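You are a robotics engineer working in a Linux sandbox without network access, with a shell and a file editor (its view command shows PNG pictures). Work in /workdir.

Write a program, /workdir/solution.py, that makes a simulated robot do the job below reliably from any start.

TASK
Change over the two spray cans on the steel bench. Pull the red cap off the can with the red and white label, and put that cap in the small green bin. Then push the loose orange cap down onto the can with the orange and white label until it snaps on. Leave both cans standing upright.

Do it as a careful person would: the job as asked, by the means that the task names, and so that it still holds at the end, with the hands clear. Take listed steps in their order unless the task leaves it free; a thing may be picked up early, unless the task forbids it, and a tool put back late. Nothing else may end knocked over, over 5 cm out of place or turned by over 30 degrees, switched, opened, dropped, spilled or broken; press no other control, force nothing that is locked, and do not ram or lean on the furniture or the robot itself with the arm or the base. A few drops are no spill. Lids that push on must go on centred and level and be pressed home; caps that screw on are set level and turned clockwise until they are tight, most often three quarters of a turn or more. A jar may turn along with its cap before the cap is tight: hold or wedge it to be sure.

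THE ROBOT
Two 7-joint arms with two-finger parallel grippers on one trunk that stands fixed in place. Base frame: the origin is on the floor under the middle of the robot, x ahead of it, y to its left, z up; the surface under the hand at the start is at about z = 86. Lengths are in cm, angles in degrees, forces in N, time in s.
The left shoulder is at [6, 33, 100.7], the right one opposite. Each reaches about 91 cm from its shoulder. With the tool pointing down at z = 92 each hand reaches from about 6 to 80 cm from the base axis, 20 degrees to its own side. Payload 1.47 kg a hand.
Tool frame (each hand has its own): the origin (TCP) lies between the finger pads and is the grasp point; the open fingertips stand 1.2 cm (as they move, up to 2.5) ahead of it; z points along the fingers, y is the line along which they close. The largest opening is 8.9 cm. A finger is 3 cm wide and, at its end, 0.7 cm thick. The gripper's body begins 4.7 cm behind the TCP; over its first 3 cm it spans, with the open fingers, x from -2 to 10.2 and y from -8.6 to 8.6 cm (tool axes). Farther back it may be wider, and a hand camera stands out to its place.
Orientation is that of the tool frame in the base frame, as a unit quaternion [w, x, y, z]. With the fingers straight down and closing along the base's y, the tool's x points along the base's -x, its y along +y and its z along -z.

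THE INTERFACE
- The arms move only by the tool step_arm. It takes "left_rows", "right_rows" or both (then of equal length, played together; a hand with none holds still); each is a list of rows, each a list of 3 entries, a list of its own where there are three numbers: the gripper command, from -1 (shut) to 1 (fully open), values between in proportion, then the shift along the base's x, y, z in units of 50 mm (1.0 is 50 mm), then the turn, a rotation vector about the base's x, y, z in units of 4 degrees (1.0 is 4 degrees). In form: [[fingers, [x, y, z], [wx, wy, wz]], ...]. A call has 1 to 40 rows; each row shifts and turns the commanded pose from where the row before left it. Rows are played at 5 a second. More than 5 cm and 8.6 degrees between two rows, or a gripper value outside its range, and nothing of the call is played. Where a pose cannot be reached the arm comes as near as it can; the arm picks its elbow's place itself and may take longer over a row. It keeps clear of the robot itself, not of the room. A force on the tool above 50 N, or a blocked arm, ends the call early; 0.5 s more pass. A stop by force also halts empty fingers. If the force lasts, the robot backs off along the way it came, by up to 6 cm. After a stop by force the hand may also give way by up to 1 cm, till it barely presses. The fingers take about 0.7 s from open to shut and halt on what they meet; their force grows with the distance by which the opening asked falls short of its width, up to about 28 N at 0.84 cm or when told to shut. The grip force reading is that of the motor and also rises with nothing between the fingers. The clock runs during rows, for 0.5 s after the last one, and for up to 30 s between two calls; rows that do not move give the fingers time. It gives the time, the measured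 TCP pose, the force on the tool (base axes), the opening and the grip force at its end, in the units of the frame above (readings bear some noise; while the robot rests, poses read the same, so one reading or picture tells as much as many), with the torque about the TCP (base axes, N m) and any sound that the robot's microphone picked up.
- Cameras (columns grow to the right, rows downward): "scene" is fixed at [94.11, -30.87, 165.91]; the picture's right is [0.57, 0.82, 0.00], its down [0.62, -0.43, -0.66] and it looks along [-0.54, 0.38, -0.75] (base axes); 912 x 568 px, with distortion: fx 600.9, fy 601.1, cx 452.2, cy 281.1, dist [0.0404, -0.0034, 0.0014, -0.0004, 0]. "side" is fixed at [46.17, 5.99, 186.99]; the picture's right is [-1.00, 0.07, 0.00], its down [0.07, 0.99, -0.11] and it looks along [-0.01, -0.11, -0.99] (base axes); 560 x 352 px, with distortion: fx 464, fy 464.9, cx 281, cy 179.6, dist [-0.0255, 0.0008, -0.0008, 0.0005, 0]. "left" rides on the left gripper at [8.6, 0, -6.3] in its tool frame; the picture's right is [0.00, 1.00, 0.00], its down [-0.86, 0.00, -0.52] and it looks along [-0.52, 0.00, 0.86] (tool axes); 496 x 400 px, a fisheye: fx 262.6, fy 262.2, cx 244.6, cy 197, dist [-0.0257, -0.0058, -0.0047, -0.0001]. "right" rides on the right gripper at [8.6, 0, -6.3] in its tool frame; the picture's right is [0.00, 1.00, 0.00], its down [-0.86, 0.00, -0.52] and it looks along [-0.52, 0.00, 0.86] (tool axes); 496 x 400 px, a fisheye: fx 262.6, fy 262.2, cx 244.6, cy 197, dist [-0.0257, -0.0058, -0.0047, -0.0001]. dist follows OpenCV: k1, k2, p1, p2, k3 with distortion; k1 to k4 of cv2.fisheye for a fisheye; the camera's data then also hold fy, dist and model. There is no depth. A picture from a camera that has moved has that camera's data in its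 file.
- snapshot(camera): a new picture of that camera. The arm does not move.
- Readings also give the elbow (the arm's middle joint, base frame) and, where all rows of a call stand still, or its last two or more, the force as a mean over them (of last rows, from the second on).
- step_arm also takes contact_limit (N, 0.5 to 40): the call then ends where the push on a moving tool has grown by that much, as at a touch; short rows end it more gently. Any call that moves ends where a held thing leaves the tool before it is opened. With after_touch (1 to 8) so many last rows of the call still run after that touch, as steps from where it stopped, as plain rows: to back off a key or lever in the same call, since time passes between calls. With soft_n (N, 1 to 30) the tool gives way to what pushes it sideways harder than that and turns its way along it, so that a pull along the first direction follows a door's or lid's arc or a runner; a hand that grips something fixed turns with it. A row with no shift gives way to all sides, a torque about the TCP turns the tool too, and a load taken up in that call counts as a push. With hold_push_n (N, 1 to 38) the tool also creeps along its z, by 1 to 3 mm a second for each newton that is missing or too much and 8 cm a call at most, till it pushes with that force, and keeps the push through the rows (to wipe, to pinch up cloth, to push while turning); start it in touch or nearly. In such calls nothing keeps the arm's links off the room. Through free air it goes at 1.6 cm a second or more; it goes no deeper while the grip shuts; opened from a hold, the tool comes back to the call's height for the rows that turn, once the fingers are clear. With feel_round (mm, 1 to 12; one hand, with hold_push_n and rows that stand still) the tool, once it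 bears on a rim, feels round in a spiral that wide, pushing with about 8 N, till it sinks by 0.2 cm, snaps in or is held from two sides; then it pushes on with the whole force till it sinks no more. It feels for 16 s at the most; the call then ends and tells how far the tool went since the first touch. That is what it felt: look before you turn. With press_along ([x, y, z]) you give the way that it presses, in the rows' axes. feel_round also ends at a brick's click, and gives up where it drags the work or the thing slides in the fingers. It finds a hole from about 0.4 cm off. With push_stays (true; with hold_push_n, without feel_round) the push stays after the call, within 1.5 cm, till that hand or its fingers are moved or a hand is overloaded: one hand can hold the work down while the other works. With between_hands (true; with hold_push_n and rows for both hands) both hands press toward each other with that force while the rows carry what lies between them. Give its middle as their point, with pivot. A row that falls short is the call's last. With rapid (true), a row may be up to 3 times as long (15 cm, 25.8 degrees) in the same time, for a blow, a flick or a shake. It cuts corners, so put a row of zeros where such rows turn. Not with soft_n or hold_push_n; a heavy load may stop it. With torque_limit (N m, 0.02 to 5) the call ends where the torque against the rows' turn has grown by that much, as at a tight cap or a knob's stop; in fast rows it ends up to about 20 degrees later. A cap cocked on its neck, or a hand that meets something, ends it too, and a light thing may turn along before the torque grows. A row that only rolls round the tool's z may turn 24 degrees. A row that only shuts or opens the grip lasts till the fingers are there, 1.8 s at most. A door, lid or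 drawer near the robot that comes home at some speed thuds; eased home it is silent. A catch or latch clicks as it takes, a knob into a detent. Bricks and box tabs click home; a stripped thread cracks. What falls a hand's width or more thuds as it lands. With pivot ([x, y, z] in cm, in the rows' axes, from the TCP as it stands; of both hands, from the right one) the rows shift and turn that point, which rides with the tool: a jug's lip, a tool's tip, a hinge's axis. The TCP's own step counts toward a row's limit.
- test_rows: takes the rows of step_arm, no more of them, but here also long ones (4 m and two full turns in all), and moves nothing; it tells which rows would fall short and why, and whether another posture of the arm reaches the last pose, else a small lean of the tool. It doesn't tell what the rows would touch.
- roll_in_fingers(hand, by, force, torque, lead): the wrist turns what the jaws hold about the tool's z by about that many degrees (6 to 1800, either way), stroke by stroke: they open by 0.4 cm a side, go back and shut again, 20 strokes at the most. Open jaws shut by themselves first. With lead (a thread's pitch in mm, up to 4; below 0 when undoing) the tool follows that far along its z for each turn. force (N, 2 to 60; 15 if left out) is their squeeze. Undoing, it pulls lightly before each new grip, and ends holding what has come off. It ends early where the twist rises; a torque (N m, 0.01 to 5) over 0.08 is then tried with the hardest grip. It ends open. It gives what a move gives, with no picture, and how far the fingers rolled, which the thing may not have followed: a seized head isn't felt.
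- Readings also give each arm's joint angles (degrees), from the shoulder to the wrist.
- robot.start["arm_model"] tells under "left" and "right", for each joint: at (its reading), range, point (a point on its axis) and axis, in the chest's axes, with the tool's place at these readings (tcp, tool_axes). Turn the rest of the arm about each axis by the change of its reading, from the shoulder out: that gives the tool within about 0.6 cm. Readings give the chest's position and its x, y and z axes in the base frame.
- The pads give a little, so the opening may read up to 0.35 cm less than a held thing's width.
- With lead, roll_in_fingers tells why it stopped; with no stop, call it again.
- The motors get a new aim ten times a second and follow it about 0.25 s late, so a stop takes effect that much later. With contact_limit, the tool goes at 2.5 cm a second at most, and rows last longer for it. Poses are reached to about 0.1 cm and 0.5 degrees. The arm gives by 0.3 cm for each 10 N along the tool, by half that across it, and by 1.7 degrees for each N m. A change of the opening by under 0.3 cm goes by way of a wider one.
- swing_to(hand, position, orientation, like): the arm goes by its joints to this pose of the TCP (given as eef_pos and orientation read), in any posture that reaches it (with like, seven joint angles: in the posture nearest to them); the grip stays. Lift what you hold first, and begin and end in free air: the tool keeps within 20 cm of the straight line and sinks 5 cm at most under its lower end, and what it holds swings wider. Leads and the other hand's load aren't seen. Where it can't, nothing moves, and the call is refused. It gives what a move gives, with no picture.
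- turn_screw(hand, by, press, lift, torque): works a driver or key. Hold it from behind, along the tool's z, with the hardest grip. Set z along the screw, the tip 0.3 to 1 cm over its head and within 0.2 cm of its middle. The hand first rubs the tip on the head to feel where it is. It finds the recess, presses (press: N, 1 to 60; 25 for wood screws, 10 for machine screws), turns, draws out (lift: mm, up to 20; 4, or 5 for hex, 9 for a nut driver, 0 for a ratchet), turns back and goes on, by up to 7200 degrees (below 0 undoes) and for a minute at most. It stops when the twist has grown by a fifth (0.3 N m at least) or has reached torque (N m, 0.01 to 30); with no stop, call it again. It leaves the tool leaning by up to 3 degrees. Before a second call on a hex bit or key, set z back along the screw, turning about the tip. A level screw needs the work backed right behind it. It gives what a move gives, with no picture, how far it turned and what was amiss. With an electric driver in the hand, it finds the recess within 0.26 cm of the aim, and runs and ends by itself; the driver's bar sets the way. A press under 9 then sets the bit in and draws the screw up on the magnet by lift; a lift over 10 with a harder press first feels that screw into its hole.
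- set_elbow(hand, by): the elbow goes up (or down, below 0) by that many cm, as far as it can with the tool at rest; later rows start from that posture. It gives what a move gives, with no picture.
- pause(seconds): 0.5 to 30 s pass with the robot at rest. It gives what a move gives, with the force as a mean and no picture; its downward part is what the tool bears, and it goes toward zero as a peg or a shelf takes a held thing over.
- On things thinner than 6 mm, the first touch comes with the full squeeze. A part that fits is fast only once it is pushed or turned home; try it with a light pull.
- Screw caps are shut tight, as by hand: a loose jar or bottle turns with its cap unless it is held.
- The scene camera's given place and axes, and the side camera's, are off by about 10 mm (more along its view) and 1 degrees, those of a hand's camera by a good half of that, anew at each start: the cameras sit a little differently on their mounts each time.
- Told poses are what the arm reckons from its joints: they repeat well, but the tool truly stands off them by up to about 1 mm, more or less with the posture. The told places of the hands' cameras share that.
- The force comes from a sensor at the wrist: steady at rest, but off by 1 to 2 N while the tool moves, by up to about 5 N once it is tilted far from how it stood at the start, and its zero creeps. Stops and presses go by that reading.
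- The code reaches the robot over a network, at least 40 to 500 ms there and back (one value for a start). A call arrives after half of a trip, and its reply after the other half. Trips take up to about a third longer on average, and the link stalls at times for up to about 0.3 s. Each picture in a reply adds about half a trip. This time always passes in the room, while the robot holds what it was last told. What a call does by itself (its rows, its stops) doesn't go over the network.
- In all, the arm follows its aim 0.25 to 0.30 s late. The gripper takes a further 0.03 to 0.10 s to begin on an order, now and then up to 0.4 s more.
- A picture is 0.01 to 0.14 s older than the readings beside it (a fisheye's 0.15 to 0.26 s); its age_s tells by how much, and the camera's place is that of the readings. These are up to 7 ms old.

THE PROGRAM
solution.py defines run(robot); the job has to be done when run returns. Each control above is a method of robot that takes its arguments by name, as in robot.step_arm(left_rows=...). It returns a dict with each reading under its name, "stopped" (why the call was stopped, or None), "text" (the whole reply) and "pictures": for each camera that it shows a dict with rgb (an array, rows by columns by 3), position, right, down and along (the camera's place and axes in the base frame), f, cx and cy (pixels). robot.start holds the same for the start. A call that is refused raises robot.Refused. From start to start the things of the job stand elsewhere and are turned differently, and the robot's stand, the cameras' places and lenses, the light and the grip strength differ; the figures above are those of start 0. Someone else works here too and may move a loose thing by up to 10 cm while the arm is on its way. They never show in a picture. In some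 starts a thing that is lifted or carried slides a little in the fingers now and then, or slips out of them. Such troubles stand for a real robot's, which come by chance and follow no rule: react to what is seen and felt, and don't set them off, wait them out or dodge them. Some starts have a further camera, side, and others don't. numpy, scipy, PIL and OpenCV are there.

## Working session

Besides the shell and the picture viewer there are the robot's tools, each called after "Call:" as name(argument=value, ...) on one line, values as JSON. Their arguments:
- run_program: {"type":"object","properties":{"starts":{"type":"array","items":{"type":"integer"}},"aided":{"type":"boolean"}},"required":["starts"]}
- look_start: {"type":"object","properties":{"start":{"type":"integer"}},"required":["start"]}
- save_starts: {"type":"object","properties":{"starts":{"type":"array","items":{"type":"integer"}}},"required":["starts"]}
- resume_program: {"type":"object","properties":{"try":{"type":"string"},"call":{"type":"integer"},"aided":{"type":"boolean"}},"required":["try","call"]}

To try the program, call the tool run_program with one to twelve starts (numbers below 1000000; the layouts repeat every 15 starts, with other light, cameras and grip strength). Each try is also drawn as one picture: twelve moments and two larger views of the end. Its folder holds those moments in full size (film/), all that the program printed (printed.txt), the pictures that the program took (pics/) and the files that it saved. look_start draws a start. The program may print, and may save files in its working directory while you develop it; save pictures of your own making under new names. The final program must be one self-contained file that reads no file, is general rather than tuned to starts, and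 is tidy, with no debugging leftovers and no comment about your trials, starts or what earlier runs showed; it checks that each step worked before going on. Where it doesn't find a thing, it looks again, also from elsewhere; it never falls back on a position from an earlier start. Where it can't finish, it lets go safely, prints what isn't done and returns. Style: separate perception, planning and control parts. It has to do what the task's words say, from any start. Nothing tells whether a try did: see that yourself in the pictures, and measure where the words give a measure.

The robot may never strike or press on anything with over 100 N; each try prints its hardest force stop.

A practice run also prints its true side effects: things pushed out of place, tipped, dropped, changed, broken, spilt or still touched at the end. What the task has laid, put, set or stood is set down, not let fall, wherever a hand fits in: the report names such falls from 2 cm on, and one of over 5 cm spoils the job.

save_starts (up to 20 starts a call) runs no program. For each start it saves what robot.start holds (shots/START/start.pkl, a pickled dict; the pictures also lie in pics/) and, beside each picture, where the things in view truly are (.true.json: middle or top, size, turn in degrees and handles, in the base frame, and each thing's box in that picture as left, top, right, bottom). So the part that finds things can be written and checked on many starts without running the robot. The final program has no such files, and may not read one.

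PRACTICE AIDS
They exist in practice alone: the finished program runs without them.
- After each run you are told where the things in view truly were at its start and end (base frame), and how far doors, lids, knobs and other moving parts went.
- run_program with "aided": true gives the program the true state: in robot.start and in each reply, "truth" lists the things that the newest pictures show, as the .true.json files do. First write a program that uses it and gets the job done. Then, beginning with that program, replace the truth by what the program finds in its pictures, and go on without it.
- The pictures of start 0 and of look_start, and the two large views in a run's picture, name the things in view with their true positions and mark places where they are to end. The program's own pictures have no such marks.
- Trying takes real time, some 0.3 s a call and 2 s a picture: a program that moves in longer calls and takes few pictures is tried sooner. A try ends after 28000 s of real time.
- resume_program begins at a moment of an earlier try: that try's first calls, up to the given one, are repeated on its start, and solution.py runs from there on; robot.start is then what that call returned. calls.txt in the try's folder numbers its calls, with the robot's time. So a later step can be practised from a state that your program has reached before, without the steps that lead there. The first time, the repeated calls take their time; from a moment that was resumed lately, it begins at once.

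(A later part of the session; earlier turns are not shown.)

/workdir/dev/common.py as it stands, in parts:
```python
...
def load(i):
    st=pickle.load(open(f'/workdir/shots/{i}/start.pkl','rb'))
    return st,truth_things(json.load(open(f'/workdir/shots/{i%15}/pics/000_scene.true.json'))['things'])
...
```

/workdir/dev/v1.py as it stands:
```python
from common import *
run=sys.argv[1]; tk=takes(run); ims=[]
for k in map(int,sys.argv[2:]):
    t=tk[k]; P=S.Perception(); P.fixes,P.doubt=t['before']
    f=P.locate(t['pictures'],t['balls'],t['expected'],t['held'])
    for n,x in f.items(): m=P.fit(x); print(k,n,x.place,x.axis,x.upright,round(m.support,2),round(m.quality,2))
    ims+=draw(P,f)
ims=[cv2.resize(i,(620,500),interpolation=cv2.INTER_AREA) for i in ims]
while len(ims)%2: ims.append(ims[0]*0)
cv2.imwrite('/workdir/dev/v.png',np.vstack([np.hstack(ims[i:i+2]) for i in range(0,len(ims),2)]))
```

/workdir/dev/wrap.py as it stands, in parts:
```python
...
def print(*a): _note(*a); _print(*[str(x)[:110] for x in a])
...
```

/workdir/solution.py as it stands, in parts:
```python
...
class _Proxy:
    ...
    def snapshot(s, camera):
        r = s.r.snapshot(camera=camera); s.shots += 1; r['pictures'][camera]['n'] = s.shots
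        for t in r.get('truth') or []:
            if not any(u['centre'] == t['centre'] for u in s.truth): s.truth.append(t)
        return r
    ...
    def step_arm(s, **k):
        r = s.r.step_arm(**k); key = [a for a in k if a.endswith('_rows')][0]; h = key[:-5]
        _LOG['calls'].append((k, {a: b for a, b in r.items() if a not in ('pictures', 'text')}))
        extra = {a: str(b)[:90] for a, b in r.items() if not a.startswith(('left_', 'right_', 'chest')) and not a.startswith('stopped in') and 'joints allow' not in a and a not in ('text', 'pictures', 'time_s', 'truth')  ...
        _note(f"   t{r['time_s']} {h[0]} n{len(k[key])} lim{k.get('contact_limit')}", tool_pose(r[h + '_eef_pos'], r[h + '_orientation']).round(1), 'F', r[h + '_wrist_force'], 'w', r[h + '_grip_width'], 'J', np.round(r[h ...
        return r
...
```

```bash
cd /workdir && for s in 1005 1008; do echo == $s; grep LOOK runs/010_start$s/detail.txt | cut -c1-160 | awk 'NR<4 || NR>13'; tail -22 runs/010_start$s/detail.txt | grep -v LOOK | cut -c1-120; done
```

```text
== 1005
   LOOK0 0.8s | rcap [ 48.4  12.6 101.3] | ocap [41.3  0.6 88.3] | gbin [69.5  8.7] | rcan [48.4 12.6] | ocan [ 58.4 -14.4]
   LOOK1 0.2s | rcap [ 49.   12.  101.3] | ocap [42.1 -0.1 88.3] | gbin [70.   8.2] | rcan [49. 12.] | ocan [ 59.1 -14.8]
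   LOOK2 0.2s | rcap [ 49.   12.  101.3] | ocap [42.1 -0.1 88.3] | gbin [70.1  8.3] | rcan [49. 12.] | ocan [ 59.1 -14.8]
   LOOK13 0.9s | rcap [70.   8.2 88.8] | ocap [42.   0.  88.3] | gbin [70.   8.2] | rcan [49.  12.1] | ocan [ 59.1 -14.8]
   LOOK14 0.8s | rcap [70.   8.3 88.8] | ocap [42.  -0.1 88.3] | gbin [70.   8.2] | rcan [49.1 12. ] | ocan [ 59.1 -14.8]
   LOOK15 0.8s | rcap [70.   8.2 88.8] | ocap [42.1 -0.1 88.3] | gbin [70.   8.2] | rcan [49. 12.] | ocan [ 59.1 -14.8]
   LOOK16 0.9s | rcap [70.   8.2 88.8] | ocap [42.1 -0.1 99.2] ax[ 0. -0.  1.] | gbin [70.   8.2] | rcan [49.  12.1] | ocan [ 59.1 -14.8]
   LOOK17 0.8s | rcap [70.   8.2 88.8] | ocap [ 59.1 -14.6 106.8] ax[ 0.01 -0.01  1.  ] | gbin [70.   8.2] | rcan [49. 12.] | ocan [ 59.  -14.8]
   LOOK18 0.8s | rcap [70.   8.2 88.8] | ocap [ 57.2 -14.5 101.2] ax[-0.    0.01  1.  ] | gbin [70.   8.2] | rcan [49. 12.] | ocan [ 57.2 -14.5]
   t132.3 r n6 lim6.0 [ 42.   -0.   89.  112.2   0.   90.2] F [-0.2, 0.1, -0.2] w 8.88 J [ 60   9 -18 120   4  52 -72] 
   t135.9 r n3 limNone [ 42.   -0.   89.  111.8  -0.1  90.1] F [0.0, 0.2, -0.1] w 6.6 J [ 60   9 -18 120   4  52 -72] 
   t138.9 r n11 limNone [ 42.    0.  100.1 111.8  -0.1  90.1] F [-0.2, 0.1, -0.5] w 6.6 J [ 59   2 -17 108   1  69 -70] 
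   t142.5 r n3 limNone [ 42.   -0.  100.1 111.8  -0.1  90.1] F [0.0, 0.3, -0.1] w 6.6 J [ 59   2 -17 108   1  69 -70] 
   t147.5 r n19 limNone [ 59.1 -14.6 107.7  80.1   0.2  89.9] F [0.3, 0.2, 0.0] w 6.6 J [ 43  20 -31  76  10  87 -67] 
   t148.9 r n3 limNone [ 59.1 -14.6 107.7  80.1   0.2  89.9] F [0.0, 0.1, -0.3] w 6.6 J [ 43  20 -31  76  10  87 -67] 
   t152.0 r n2 limNone [ 59.  -14.8 107.7  80.2  -0.2  90.3] F [-0.2, 0.3, -0.3] w 6.6 J [ 43  19 -31  77  10  86 -67] 
   t153.3 r n3 limNone [ 59.  -14.8 107.7  80.2  -0.2  90.3] F [-0.2, 0.3, -0.4] w 6.6 J [ 43  19 -31  77  10  86 -67] 
   t158.3 r n22 lim6.0 [ 59.  -14.8 102.2  80.2  -0.2  90.1] F [-0.7, 0.0, 0.4] w 6.6 J [ 43  18 -30  87   9  77 -67] {'
   t159.7 r n3 limNone [ 59.  -14.9 102.2  80.2  -0.2  90.1] F [-0.5, 0.1, 0.5] w 6.6 J [ 43  18 -30  87   9  77 -67] 
   t166.8 r n38 lim24.0 [ 59.1 -14.8 100.8  80.2  -0.5  90. ] F [0.3, 1.2, 0.8] w 6.6 J [ 43  18 -29  90   9  74 -67] {'
   t168.2 r n3 limNone [ 59.1 -14.8 100.8  80.2  -0.4  90. ] F [0.3, 1.4, 0.2] w 6.6 J [ 43  18 -29  90   9  74 -67] 
   t169.7 r n3 limNone [ 59.1 -14.8 100.7  80.2  -0.2  90.5] F [-0.1, 0.2, -1.5] w 7.68 J [ 43  18 -29  89   9  75 -67] 
   t171.7 r n6 limNone [ 59.  -14.8 106.2  80.2  -0.2  90.3] F [-0.1, 0.5, 0.1] w 7.71 J [ 42  19 -28  80   8  84 -67] 
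   t173.4 r n3 limNone [ 59.  -14.8 106.2  80.2  -0.1  90.4] F [-0.1, 0.3, 0.3] w 8.88 J [ 42  19 -28  80   8  84 -67] 
   t177.0 r n12 limNone [ 54.  -37.  116.1  54.8   0.1  45. ] F [0.6, 0.0, 0.6] w 8.88 J [ 27 -16 -43 110  34  69 -80] 
Done.
== 1008
   LOOK0 0.9s | rcap [ 45.8  17.2 101.3] | ocap [42.1  5.1 88.3] | gbin [67.6  8.8] | rcan [45.8 17.2] | ocan [45.8 -4.9]
   LOOK1 0.2s | rcap [ 45.6  17.1 101.3] | ocap [42.   5.1 88.3] | gbin [67.4  8.7] | rcan [45.6 17. ] | ocan [45.7 -4.9]
   LOOK2 0.2s | rcap [ 45.6  17.1 101.3] | ocap [42.   5.1 88.3] | gbin [67.4  8.7] | rcan [45.7 17. ] | ocan [45.7 -4.9]
   LOOK13 0.9s | rcap [67.4  8.6 88.8] | ocap [42.   5.  88.3] | gbin [67.4  8.6] | rcan [45.6 17.1] | ocan [45.8 -5. ]
   LOOK14 0.9s | rcap [67.4  8.6 88.8] | ocap [42.1  5.1 88.3] | gbin [67.4  8.6] | rcan [45.6 17.1] | ocan [45.8 -5. ]
   LOOK15 0.8s | rcap [67.4  8.6 88.8] | ocap [42.   5.  88.3] | gbin [67.4  8.6] | rcan [45.6 17. ] | ocan [45.8 -5. ]
   LOOK16 1.0s | rcap [67.4  8.6 88.8] | ocap [42.   5.  99.2] ax[ 0.   -0.02  1.  ] | gbin [67.4  8.6] | rcan [45.6 17. ] | ocan [45.8 -5. ]
   LOOK17 1.0s | rcap [67.4  8.6 88.8] | ocap [ 45.8  -4.9 106.9] ax[0.02 0.01 1.  ] | gbin [67.4  8.6] | rcan [45.6 17. ] | ocan [45.8 -5. ]
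   LOOK18 1.0s | rcap [67.4  8.6 88.8] | ocap [ 46.3  -5.7 101.2] ax[0.01 0.02 1.  ] | gbin [67.4  8.6] | rcan [45.6 17. ] | ocan [46.4 -5.7]
   t113.0 l n6 lim6.0 [  42.1    5.    89.2 -112.4    0.3   89.8] F [0.1, 0.4, 0.0] w 8.86 J [ 114   72 -102  121   69  
   t115.8 l n3 limNone [  42.1    5.    89.2 -112.4    0.4   89.8] F [-0.3, 0.3, 0.0] w 6.61 J [ 114   72 -102  121   69
   t118.6 l n11 limNone [  42.     5.   100.1 -112.4    0.1   89.9] F [-0.2, 0.1, -0.2] w 6.61 J [ 112   66 -112  110   
   t121.2 l n3 limNone [  42.     5.   100.1 -112.4    0.1   89.9] F [0.0, 0.1, -0.2] w 6.61 J [ 112   66 -112  110   59
   t125.1 l n15 limNone [  45.8   -4.9  107.8 -129.9    0.1   89.2] F [-0.2, 0.2, 0.0] w 6.61 J [  96   54 -101   76   5
   t126.3 l n3 limNone [  45.8   -4.9  107.8 -129.9    0.1   89.2] F [-0.1, 0.2, 0.0] w 6.61 J [  96   54 -101   76   57
   t128.6 l n2 limNone [  45.7   -5.   107.7 -129.9   -0.1   90. ] F [-0.1, 0.3, -0.2] w 6.61 J [  96   56 -102   76   5
   t129.8 l n3 limNone [  45.7   -5.   107.7 -129.9   -0.3   90. ] F [-0.2, 0.3, 0.2] w 6.61 J [  96   56 -102   76   58
   t134.6 l n22 lim6.0 [  45.7   -5.   102.3 -129.9    0.1   90. ] F [-0.3, 0.3, 1.2] w 6.61 J [ 100   60 -101   85   60
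   t135.8 l n3 limNone [  45.7   -5.   102.3 -129.9    0.1   90. ] F [-0.2, 0.3, 1.0] w 6.61 J [ 100   60 -101   85   60
   t143.0 l n38 lim24.0 [  45.9   -5.   100.7 -129.9    0.9   90.2] F [0.9, 0.6, 1.2] w 6.61 J [ 102   60 -100   88   60
   t144.2 l n3 limNone [  45.7   -5.   100.7 -129.9    0.1   90. ] F [0.6, -0.3, 1.1] w 6.61 J [ 101   60  -99   88   60
   t145.6 l n3 limNone [  45.8   -5.   100.7 -129.9    0.3   90. ] F [0.4, -0.2, 0.1] w 7.77 J [ 101   60  -99   88   60
   t147.3 l n6 limNone [  45.8   -4.9  106.2 -129.9    0.3   90. ] F [-0.1, 0.0, 0.0] w 7.73 J [  98   56 -100   79   57
   t148.7 l n3 limNone [  45.8   -4.9  106.2 -129.9    0.3   90. ] F [-0.1, 0.0, 0.0] w 8.89 J [  98   56 -100   79   57
   t153.2 l n18 limNone [ 47.9  37.  116.  -55.3  -0.2  45.2] F [-0.3, -0.3, 1.0] w 8.89 J [  85   35 -135  115   67  10
Done.
```

```bash
cd /workdir && ls runs/010_start1005/film; tail -32 runs/010_start1005/calls.txt | cut -c1-220; python3 - <<'E'
import pickle
for s in (1005,1008,1004):
  L=pickle.load(open(f'/workdir/runs/010_start{s}/log.pkl','rb'))
  for k,r in L['calls'][-9:]:
    h=[a for a in k if a.endswith('_rows')][0][:-5]
    print(r['time_s'],r[h+'_eef_pos'],r[h+'_wrist_force'],r[h+'_wrist_torque'],r[h+'_grip_width'],r[h+'_grip_force'],r.get('heard'),(r['stopped'] or '')[:20])
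  print([[round(x,2) for x in row[1]] for row in k[h+'_rows']])
E
```

```text
00_0s.png
01_12s.png
02_36s.png
03_50s.png
04_62s.png
05_81s.png
06_92s.png
07_111s.png
08_122s.png
09_148s.png
10_167s.png
11_178s.png
96 132.8 s snapshot
97 133.1 s snapshot
98 133.3 s snapshot
99 135.9 s step_arm
100 138.9 s step_arm
101 139.2 s snapshot
102 139.5 s snapshot
103 139.7 s snapshot
104 140.1 s snapshot
105 142.5 s step_arm
106 143.0 s test_rows
107 147.5 s step_arm
108 148.9 s step_arm
109 149.1 s snapshot
110 149.4 s snapshot
111 149.7 s snapshot
112 149.9 s snapshot
113 152.0 s step_arm
114 153.3 s step_arm
115 158.3 s step_arm
116 159.7 s step_arm
117 166.8 s step_arm
118 168.2 s step_arm
119 169.7 s step_arm
120 171.7 s step_arm
121 173.4 s step_arm
122 173.8 s test_rows
123 177.0 s step_arm
124 177.2 s snapshot
125 177.4 s snapshot
126 177.7 s snapshot
127 178.0 s snapshot
153.3 [59.02, -14.83, 107.71] [-0.2, 0.3, -0.4] [-0.04, -0.03, 0.0] 6.6 24.0 None 
158.3 [59.05, -14.85, 102.15] [-0.7, 0.0, 0.4] [0.01, -0.04, 0.0] 6.6 23.8 None stopped in row 22 (r
159.7 [59.05, -14.86, 102.15] [-0.5, 0.1, 0.5] [0.0, 0.01, 0.0] 6.6 23.7 None 
166.8 [59.07, -14.76, 100.79] [0.3, 1.2, 0.8] [0.06, -0.14, 0.01] 6.6 24.1 snap stopped in row 32 (r
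168.2 [59.07, -14.78, 100.8] [0.3, 1.4, 0.2] [0.08, -0.17, 0.03] 6.6 23.8 None 
169.7 [59.06, -14.84, 100.72] [-0.1, 0.2, -1.5] [-0.04, -0.02, 0.0] 7.68 0.0 None 
171.7 [59.03, -14.85, 106.23] [-0.1, 0.5, 0.1] [-0.08, -0.01, -0.01] 7.71 0.1 None 
173.4 [59.02, -14.84, 106.21] [-0.1, 0.3, 0.3] [-0.05, -0.01, -0.01] 8.88 0.0 None 
177.0 [53.97, -37.02, 116.06] [0.6, 0.0, 0.6] [-0.06, 0.1, 0.05] 8.88 0.0 None 
[[0.0, 0.0, 0.0], [-0.08, -0.33, 0.54], [-0.08, -0.33, 0.54], [-0.08, -0.33, 0.54], [-0.08, -0.33, 0.54], [-0.13, -0.59, 0.0], [-0.13, -0.59, 0.0], [-0.13, -0.59, 0.0], [-0.1, -0.44, -0.07], [-0.1, -0.44, -0.07], [-0.1, -0.44, -0.07], [0, 0, 0]]
129.8 [45.71, -4.96, 107.72] [-0.2, 0.3, 0.2] [-0.03, -0.02, 0.0] 6.61 22.5 None 
134.6 [45.74, -4.99, 102.28] [-0.3, 0.3, 1.2] [-0.03, -0.04, 0.0] 6.61 21.8 None stopped in row 21 (l
135.8 [45.74, -4.99, 102.28] [-0.2, 0.3, 1.0] [-0.03, -0.02, -0.01] 6.61 22.0 None 
143.0 [45.87, -4.99, 100.72] [0.9, 0.6, 1.2] [-0.08, -0.15, 0.03] 6.61 21.9 snap stopped in row 33 (l
144.2 [45.73, -4.99, 100.73] [0.6, -0.3, 1.1] [-0.14, -0.23, 0.0] 6.61 21.9 None 
145.6 [45.78, -4.97, 100.71] [0.4, -0.2, 0.1] [-0.03, -0.02, 0.0] 7.77 0.1 None 
147.3 [45.79, -4.91, 106.19] [-0.1, 0.0, 0.0] [0.0, -0.02, 0.0] 7.73 0.1 None 
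148.7 [45.79, -4.91, 106.19] [-0.1, 0.0, 0.0] [0.01, -0.01, 0.0] 8.89 0.0 None 
153.2 [47.9, 37.0, 116.0] [-0.3, -0.3, 1.0] [0.13, 0.03, 0.05] 8.89 0.0 None 
[[-0.0, 0.0, 0.7], [-0.0, 0.0, 0.7], [0.0, 0.0, 0.0], [0.03, 0.64, 0.04], [0.03, 0.64, 0.04], [0.03, 0.64, 0.04], [0.03, 0.64, 0.04], [0.03, 0.64, 0.04], [0.03, 0.64, 0.04], [0.03, 0.64, 0.04], [0.03, 0.64, 0.04], [0.03, 0.64, 0.04], [0.03, 0.64, 0.04], [0.03, 0.64, 0.04], [0.03, 0.64, 0.04], [0.03, 0.64, 0.04], [0.0, 0.0, 0.0], [0, 0, 0]]
151.2 [59.0, -14.71, 107.62] [0.4, 0.4, -0.4] [-0.05, 0.05, 0.0] 6.53 28.5 None 
156.1 [59.05, -14.68, 102.19] [0.2, 0.0, 0.4] [-0.06, 0.07, 0.0] 6.53 28.3 None stopped in row 21 (r
157.4 [58.98, -14.74, 102.19] [0.7, 0.4, 0.1] [-0.08, 0.02, -0.01] 6.53 27.6 None 
162.4 [59.09, -14.74, 101.89] [0.2, 0.5, 0.6] [-0.01, -0.14, -0.01] 6.53 27.5 snap stopped in row 21 (r
163.7 [59.04, -14.71, 101.91] [1.0, 0.9, -0.1] [0.07, -0.13, -0.03] 6.53 26.8 None 
165.2 [59.05, -14.71, 101.92] [0.3, 0.4, -0.2] [-0.04, 0.04, -0.01] 7.72 0.1 None 
167.1 [58.96, -14.75, 107.39] [0.2, 0.4, -0.3] [-0.05, 0.03, 0.0] 7.72 0.1 None 
168.6 [58.96, -14.75, 107.38] [0.0, 0.6, -0.2] [-0.08, 0.0, 0.0] 8.88 0.0 None 
172.3 [53.98, -37.03, 115.99] [2.5, 1.5, 1.1] [-0.26, 0.29, 0.14] 8.88 0.0 None 
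[[0.0, 0.0, 0.0], [-0.07, -0.33, 0.48], [-0.07, -0.33, 0.48], [-0.07, -0.33, 0.48], [-0.07, -0.33, 0.48], [-0.1, -0.44, 0.0], [-0.1, -0.45, 0.0], [-0.1, -0.45, 0.0], [-0.1, -0.44, 0.0], [-0.1, -0.44, -0.07], [-0.1, -0.45, -0.07], [-0.1, -0.45, -0.07], [0, 0, 0]]
```

View /workdir/runs/010_start1005/film.png

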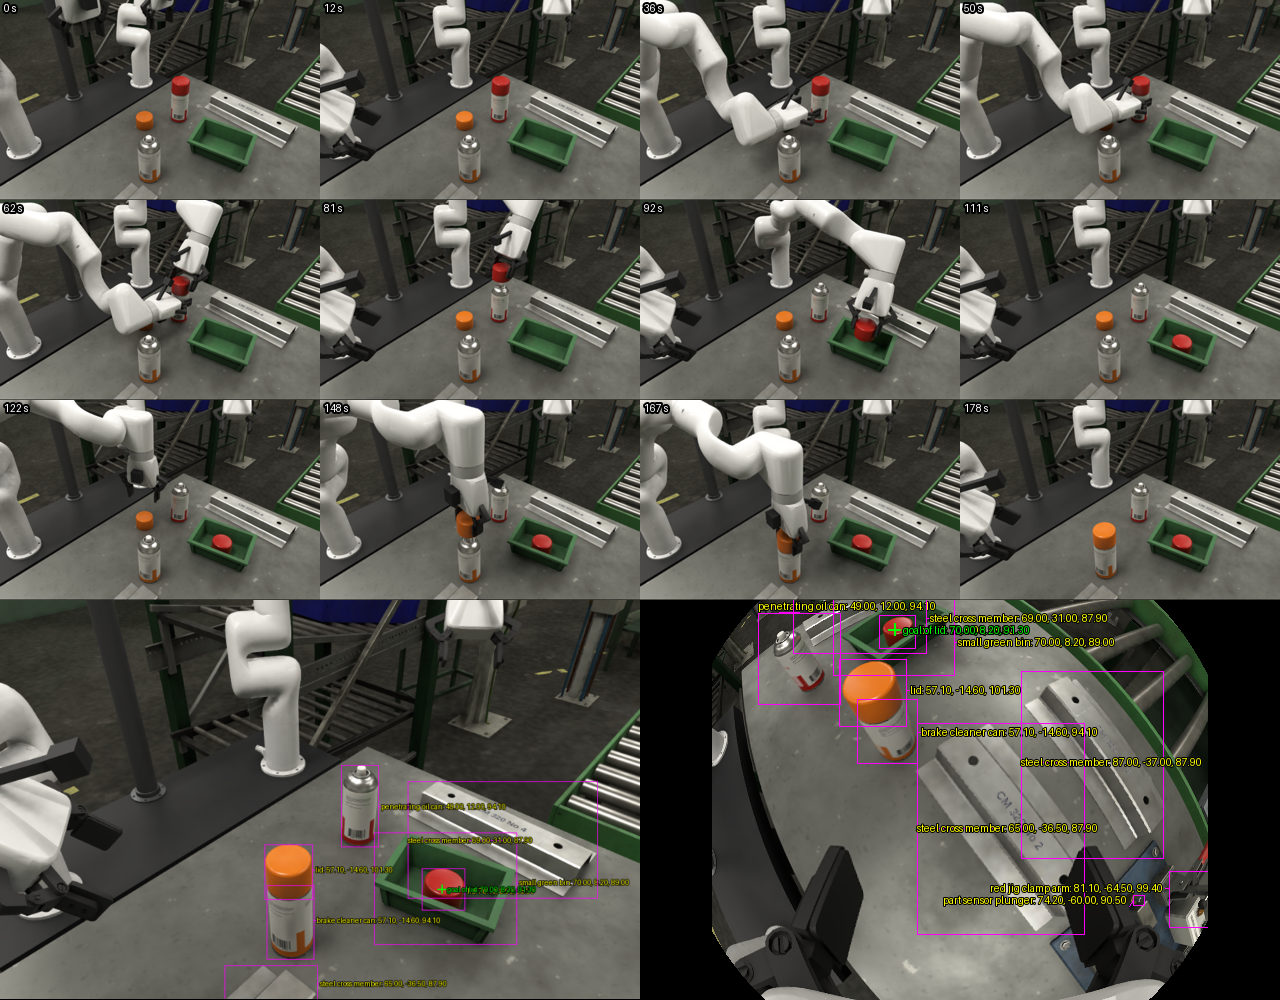

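```bash
cd /workdir && python3 - <<'E'
import cv2,numpy as np,glob
ims=[]
for f in ('09_148s','10_167s','11_178s'):
    im=cv2.imread(f'runs/010_start1005/film/{f}.png'); H,W=im.shape[:2]; print(im.shape)
    c=im[int(H*.35):int(H*.98),int(W*.34):int(W*.6)]; c=cv2.resize(c,None,fx=800/c.shape[0],fy=800/c.shape[0],interpolation=cv2.INTER_CUBIC)
    for x in range(0,c.shape[1],50): cv2.line(c,(x,0),(x,800),(0,255,255),1)
    ims.append(c)
cv2.imwrite('dev/v.png',np.hstack(ims))
E
```

```text
(400, 640, 3)
(400, 640, 3)
(400, 640, 3)
```

View /workdir/dev/v.png

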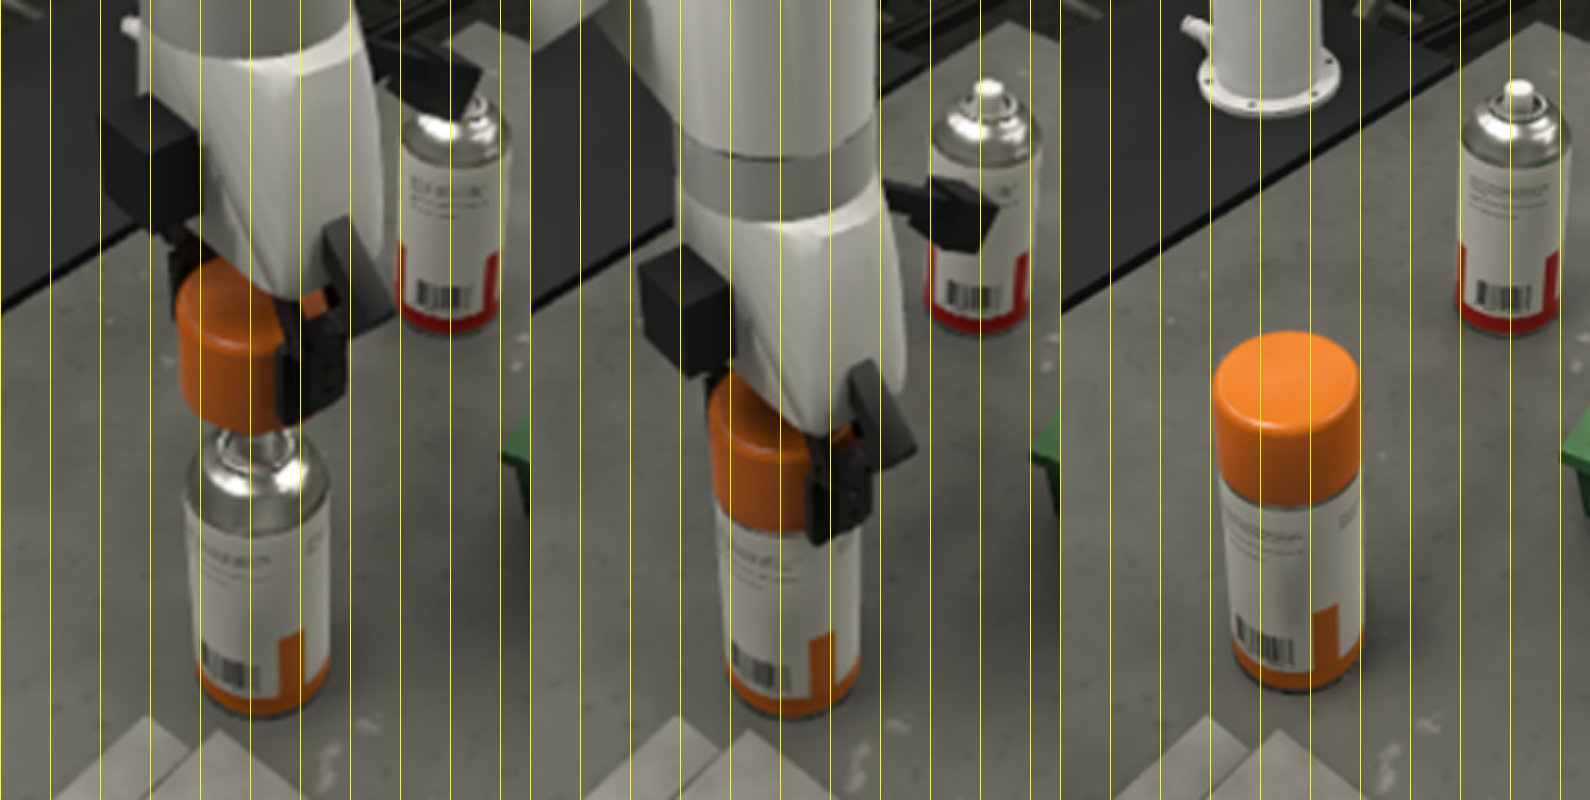

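```bash
cd /workdir && python3 - <<'E'
import pickle
L=pickle.load(open('/workdir/runs/010_start1005/log.pkl','rb'))
calls=[k for k,r in L['calls'][-4:]]
open('solution.py','w').write(f'''
def run(robot):
    def show(r):
        t=robot.snapshot(camera='left')['truth']
        print(r['time_s'],r['right_eef_pos'],r['right_wrist_force'],[(u['centre'],u['tilt']) for u in t if u['name'].startswith('brake')])
    show(robot.start)
    for k in {calls!r}:
        show(robot.step_arm(**k))
''')
E
```

```text
(no output)
```

Call:
resume_program(try="010_start1005", call=118, aided=true)

```text
start 1005: the program ran to its end; ended at 178 s after 9 calls; force stops 0; side effects: none; picture: runs/011_start1005/film.png
truly, at the start (base frame, cm): penetrating oil can middle [49.0, 12.0, 94.1], turned -90.0 degrees; lid middle [49.0, 12.0, 101.3], turned -90.0 degrees; small green bin middle [70.0, 8.2, 89.0], turned 13.0 degrees; brake cleaner can middle [59.0, -14.8, 94.1], turned -110.0 degrees; lid middle [42.0, 0.0, 88.3], turned -90.0 degrees
truly, at the end (base frame, cm): penetrating oil can middle [49.0, 12.0, 94.1], turned -89.0 degrees; lid middle [70.1, 8.0, 88.8], turned -70.0 degrees; small green bin middle [70.0, 8.2, 89.0], turned 13.0 degrees; brake cleaner can middle [57.4, -14.7, 94.1], turned -110.0 degrees; lid middle [57.4, -14.7, 101.3], turned -122.0 degrees; steel cross member middle [65.0, -36.5, 87.9], turned -88.0 degrees; steel cross member middle [69.0, 31.0, 87.9], turned -2.0 degrees; part sensor plunger middle [74.2, -60.0, 90.5], slid to -0.0 (shut 0.0, open 0.6); red jig clamp arm middle [81.1, -64.5, 99.4], turned to 88.0 degrees (shut -3.0, open 91.0); steel cross member middle [87.0, -37.0, 87.9], turned -92.0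 degrees
truly, parts that move: part sensor plunger slides from 0 (shut) to 6 (open) mm: -0 at the start, -0 to -0 on the way, -0 at the end; red jig clamp arm turns from -3 (shut) to 91 (open) degrees: 88 at the start, 88 to 88 on the way, 88 at the end
168.2 [59.05, -14.79, 100.8] [0.3, 1.4, 0.2] [([59.0, -14.8, 94.1], 0)]
170.0 [59.06, -14.84, 100.7] [-0.3, 0.4, -1.3] [([58.3, -14.8, 94.2], 2)]
172.3 [58.98, -14.85, 106.26] [0.0, -0.1, -0.1] [([57.4, -14.7, 94.1], 0)]
174.1 [58.98, -14.85, 106.24] [0.1, 0.4, -0.1] [([57.4, -14.7, 94.1], 0)]
177.5 [54.0, -37.03, 116.06] [1.0, -0.2, 0.4] [([57.4, -14.7, 94.1], 0)]
```

```bash
cd /workdir && for s in 1001 1002 1011; do echo == $s; grep -v " n3 limNone" runs/010_start$s/detail.txt | grep -B2 -A16 "Trying again" | sed 's/| gbin.*//; s/ J \[.*\]//' | cut -c1-150; done
```

```text
== 1001
   LOOK17 0.8s | rcap [78.4 -7.5 88.8] | ocap [ 32.1 -10.   99.1] ax[0.   0.01 1.  ] 
   t156.2 l n20 limNone [  36.8  -11.8  115.3 -122.9    0.3   52.1] F [0.1, 0.0, 0.4] w 0.0 {'stopped': 'stopped in row 11 (left hand): the held thing
Trying again: the left hand didn't arrive: stopped in row 11 (left hand): the held thing left the tool; the commanded pose is now the measured one.
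   t163.7 l n20 limNone [ 54.   37.  116.  -55.    0.   45.1] F [0.7, -1.7, -1.3] w 8.87 
   LOOK18 1.0s | rcap [78.4 -7.5 88.8] | ocap [ 34.4 -11.3  88.3] 
   t174.5 l n25 limNone [  34.7  -10.5  100.9 -113.    -0.3   52. ] F [0.7, -0.7, 0.3] w 8.87 
   LOOK19 0.9s | rcap [78.4 -7.6 88.8] | ocap [ 34.5 -11.2  88.3] 
   t180.2 l n6 lim6.0 [  34.8  -10.5   95.6 -113.    -0.3   52. ] F [0.5, -0.8, 0.2] w 8.87 
   LOOK20 0.8s | rcap [78.4 -7.6 88.8] | ocap [ 34.4 -11.2  88.3] 
   t185.6 l n6 lim6.0 [  34.8  -10.5   90.1 -112.4    0.2   52.4] F [0.5, -0.7, 0.1] w 8.87 
   LOOK21 0.8s | rcap [78.4 -7.6 88.8] | ocap [ 34.4 -11.2  88.3] 
   t192.6 l n11 limNone [  34.8  -10.5  101.2 -112.4    0.4   52. ] F [0.5, -0.9, 0.0] w 6.57 
   LOOK22 0.7s | rcap [78.4 -7.5 88.8] | ocap [ 34.4 -11.1  99.2] ax[-0.01  0.02  1.  ] 
   t201.5 l n20 limNone [ 48.8 -18.1 108.7 -89.9  -0.1  52.8] F [0.7, -1.0, -0.4] w 6.48 
   LOOK23 1.0s | rcap [78.4 -7.5 88.8] | ocap [ 48.8 -18.4 106.9] ax[-0.02  0.01  1.  ] 
   t206.5 l n2 limNone [ 48.7 -18.6 108.7 -90.    0.2  53.4] F [0.6, -0.4, -0.9] w 6.48 
   LOOK24 0.9s | rcap [78.4 -7.5 88.8] | ocap [ 48.7 -18.8 106.8] ax[-0.02 -0.    1.  ] 
   t211.4 l n2 limNone [ 48.7 -18.6 108.7 -90.    0.2  53.4] F [0.5, -0.7, -0.3] w 6.48 
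   t218.1 l n22 lim6.0 [ 48.7 -18.5 103.2 -90.    0.3  53.3] F [0.3, -1.1, 0.6] w 6.48 {'stopped': 'stopped in row 22 (left hand): the force on the to
== 1002
   LOOK16 1.0s | rcap [ 68.3 -12.4  88.8] | ocap [ 32.  -10.   99.2] ax[ 0.02 -0.    1.  ] 
   t181.8 l n16 limNone [  41.2  -10.   109.9 -124.6    0.1   90.6] F [1.4, 0.7, -0.5] w 0.0 {'stopped': 'stopped in row 13 (left hand): the held thin
Trying again: the left hand didn't arrive: stopped in row 13 (left hand): the held thing left the tool; the commanded pose is now the measured one.
   t189.5 l n18 limNone [ 54.   37.  116.  -55.3   0.3  44.8] F [-1.2, 0.0, 0.2] w 8.88 
   LOOK17 1.0s | rcap [ 68.2 -12.4  88.8] | ocap [ 32.9 -10.5  88.3] 
   t201.0 l n21 limNone [  32.8  -10.4  100.1 -137.5   -0.1   90. ] F [0.1, 0.1, -0.2] w 8.88 
   LOOK18 0.7s | rcap [ 68.3 -12.4  88.8] | ocap [ 32.9 -10.4  88.3] 
   t208.2 l n6 lim6.0 [  32.9  -10.4   94.6 -137.5   -0.1   90. ] F [0.2, -0.1, 0.3] w 8.88 
   LOOK19 0.8s | rcap [ 68.3 -12.4  88.8] | ocap [ 32.9 -10.4  88.3] 
   t215.2 l n6 lim6.0 [  32.9  -10.4   89.2 -138.2   -0.1   90. ] F [0.3, -0.1, 0.2] w 8.88 
   LOOK20 0.8s | rcap [ 68.3 -12.4  88.8] | ocap [ 32.9 -10.4  88.3] 
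   t224.2 l n11 limNone [  32.9  -10.4  100.2 -138.1    0.4   89.8] F [0.0, 0.0, -0.3] w 6.55 
   LOOK21 1.0s | rcap [ 68.3 -12.4  88.8] | ocap [ 33.1 -10.3  99.2] ax[-0.01 -0.01  1.  ] 
   t234.8 l n16 limNone [  45.6  -10.1  107.8 -130.1   -0.1   89.3] F [0.2, 0.3, 0.1] w 6.51 
   LOOK22 1.0s | rcap [ 68.2 -12.4  88.8] | ocap [ 45.9  -9.9 106.8] ax[ 0.01 -0.    1.  ] 
   t241.4 l n2 limNone [  45.5  -10.1  107.8 -129.6    0.1   89.7] F [-0.1, 0.2, -0.3] w 6.51 
   t248.4 l n22 lim6.0 [  45.4  -10.2  102.3 -129.6    0.4   89.5] F [0.1, 0.0, 1.0] w 6.51 {'stopped': 'stopped in row 22 (left hand): the force on t
   t257.9 l n38 lim24.0 [  45.5  -10.2  100.9 -129.5    0.7   89.7] F [0.5, -1.2, 1.3] w 6.49 {'stopped': 'stopped in row 35 (left hand): the force on
   t263.6 l n6 limNone [  45.4  -10.1  106.3 -129.9   -0.1   89.7] F [-0.1, 0.1, -0.1] w 7.73 
== 1011
   LOOK16 1.0s | rcap [89.2  2.6 88.8] | ocap [42.3  5.  99.3] ax[0.01 0.01 1.  ] 
   t145.2 r n17 limNone [ 50.3  -0.1 110.  110.2  -0.1  90.1] F [0.5, -0.7, -0.8] w 0.0 {'stopped': 'stopped in row 11 (right hand): the held thing le
Trying again: the right hand didn't arrive: stopped in row 11 (right hand): the held thing left the tool; the commanded pose is now the measured one.
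   t151.5 r n15 limNone [ 54.  -37.  116.   54.9  -0.1  44.9] F [-0.1, 0.2, 0.2] w 8.89 
   LOOK17 1.0s | rcap [89.2  2.6 88.8] | ocap [45.4 19.4 88.3] ax[-0. -0. -1.] 
   t161.7 l n15 limNone [ 45.4  19.2 100.4 -84.8   0.2 115.1] F [0.2, 0.5, -0.4] w 8.84 
   LOOK18 0.8s | rcap [89.2  2.7 88.8] | ocap [45.4 19.2 88.3] ax[-0. -0. -1.] 
   t167.1 l n6 lim6.0 [ 45.4  19.1  94.8 -84.8  -0.3 114.9] F [0.4, 0.1, -0.2] w 8.84 
   LOOK19 0.8s | rcap [89.2  2.6 88.8] | ocap [45.4 19.3 88.3] ax[-0. -0. -1.] 
   t172.6 l n6 lim6.0 [ 45.4  19.1  89.4 -84.8   0.2 115.1] F [0.4, 0.3, -0.5] w 8.84 
   LOOK20 0.9s | rcap [89.1  2.6 88.8] | ocap [45.4 19.4 88.3] ax[-0.  0. -1.] 
   t179.8 l n11 limNone [ 45.4  19.2 100.4 -84.3   0.3 115. ] F [0.2, 0.0, -0.4] w 6.55 
   LOOK21 0.8s | rcap [89.1  2.7 88.8] | ocap [45.5 19.4 99.3] ax[-0.    0.01 -1.  ] 
   t192.0 l n33 limNone [ 71.5  13.2  95.7 -80.2   0.1  39.3] F [-0.3, 0.1, -0.1] w 0.0 {'stopped': 'stopped in row 33 (left hand): the held thing lef
Trying again: the left hand didn't arrive: stopped in row 33 (left hand): the held thing left the tool; the commanded pose is now the measured one.
   t198.3 l n15 limNone [ 48.   37.  116.  -54.9  -0.2  45.3] F [-0.3, 0.3, 0.2] w 8.89 
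   LOOK22 0.9s | rcap [89.1  2.7 88.8] | ocap [70.7 24.8 88.3] 
   t206.2 l n13 limNone [ 70.8  24.9 100.3 -69.5   0.1  59.7] F [0.0, 0.5, 0.0] w 8.89 
   LOOK23 0.7s | rcap [89.1  2.7 88.8] | ocap [70.7 24.8 88.3] 
   t211.5 l n6 lim6.0 [ 70.6  24.9  94.9 -69.4   0.2  59.6] F [0.0, 0.3, 0.0] w 8.89 
   LOOK24 0.8s | rcap [89.1  2.8 88.8] | ocap [70.7 24.8 88.3] 
   t217.1 l n6 lim6.0 [ 70.6  25.   89.4 -69.4  -0.3  60.3] F [-0.2, 0.2, 0.3] w 8.89 
   LOOK25 1.0s | rcap [89.   2.7 88.8] | ocap [70.6 24.8 88.3] 
   t224.2 l n11 limNone [ 70.6  25.  100.4 -69.4  -0.2  60.2] F [-0.2, 0.2, -0.1] w 6.6 
   LOOK26 0.8s | rcap [89.1  2.7 88.8] | ocap [70.8 24.8 99.3] ax[0.   0.01 1.  ] 
   t235.1 l n29 limNone [ 57.6  -4.3 108.  -90.    0.3  60.9] F [0.0, 0.0, 0.1] w 6.6 
   LOOK27 0.9s | rcap [89.2  2.7 88.8] | ocap [ 57.7  -4.5 106.8] ax[ 0.   -0.01  1.  ] 
   t240.0 l n2 limNone [ 57.6  -4.3 108.  -89.9  -0.1  60.3] F [0.0, 0.3, 0.2] w 6.6 
   t246.4 l n22 lim6.0 [ 57.6  -4.3 102.5 -90.1  -0.1  60.3] F [-0.1, 0.5, 1.2] w 6.6 {'stopped': 'stopped in row 21 (left hand): the force on the too
   t255.4 l n38 lim24.0 [ 57.6  -4.4 100.8 -90.1   0.4  59.9] F [0.6, -0.4, 0.8] w 6.6 {'stopped': 'stopped in row 34 (left hand): the force on the to
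   t260.3 l n6 limNone [ 57.5  -4.3 106.3 -90.1  -0.1  60.3] F [0.0, 0.2, 0.1] w 7.72 
```

```bash
cd /workdir/dev && grep LOOK ../runs/010_start1009/detail.txt | cut -c1-170 | tail -12; python3 v1.py 010_start1009 18
```

```text
   LOOK7 0.6s | rcap [ 59.4  21.8 101.3] | ocap [37.   5.  88.3] | gbin [77.9  6.9] | rcan [59.4 21.7] | ocan [55.2 -7.4]
   LOOK8 0.7s | rcap [ 59.4  21.8 101.3] | gbin [77.8  6.9] | rcan [59.4 21.7]
   LOOK9 0.2s | rcap [ 59.4  21.8 106.8] ax[0.02 0.02 1.  ] | ocap [36.9  5.  88.3] | gbin [77.9  6.9] | rcan [59.4 21.8] | ocan [55.2 -7.2]
   LOOK10 0.3s | rcap [77.9  7.  95.8] ax[ 0.02 -0.05  1.  ] | ocap [36.9  5.  88.3] | gbin [77.9  6.9] | rcan [59.4 21.8] | ocan [55.1 -7.1]
   LOOK11 0.9s | rcap [77.8  6.9 88.8] | ocap [36.9  5.1 88.3] | gbin [77.9  6.9] | rcan [59.4 21.8] | ocan [55.2 -7.2]
   LOOK12 1.1s | rcap [77.8  6.9 88.8] | ocap [36.9  5.1 88.3] | gbin [77.9  6.9] | rcan [59.4 21.9] | ocan [55.2 -7.2]
   LOOK13 1.0s | rcap [77.9  6.9 88.8] | ocap [37.   5.1 88.3] | gbin [77.9  6.9] | rcan [59.5 21.9] | ocan [55.3 -7.3]
   LOOK14 0.9s | rcap [77.9  7.  88.8] | ocap [37.   5.  88.3] | gbin [77.9  7. ] | rcan [59.5 21.9] | ocan [55.3 -7.3]
   LOOK15 0.9s | rcap [77.9  7.  88.8] | ocap [37.1  5.  88.3] | gbin [77.9  7. ] | rcan [59.5 21.9] | ocan [55.3 -7.3]
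   LOOK16 1.0s | rcap [77.9  7.  88.8] | ocap [37.2  5.  99.1] ax[0.01 0.01 1.  ] | gbin [78.  7.] | rcan [59.6 21.9] | ocan [55.3 -7.4]
   LOOK17 1.1s | rcap [77.9  7.  88.8] | ocap [ 55.3  -7.4 106.9] ax[0.   0.02 1.  ] | gbin [77.9  7. ] | rcan [59.5 21.9] | ocan [55.3 -7.3]
   LOOK18 1.1s | rcap [77.9  7.  88.8] | ocap [ 55.3  -7.1 101.2] ax[-0.    0.03  1.  ] | gbin [77.9  7. ] | ocan [55.2 -7.2]
18 red cap [77.93  6.98 88.8 ] [0. 0. 1.] True 1.6 0.54
18 orange cap [ 55.29  -7.11 101.2 ] [-0.    0.03  1.  ] False 3.98 0.99
18 green bin [77.95  7.01 86.  ] [-0. -0.  1.] True 3.2 0.99
18 orange can [55.24 -7.24 86.  ] [-0. -0.  1.] True 2.12 0.71
```

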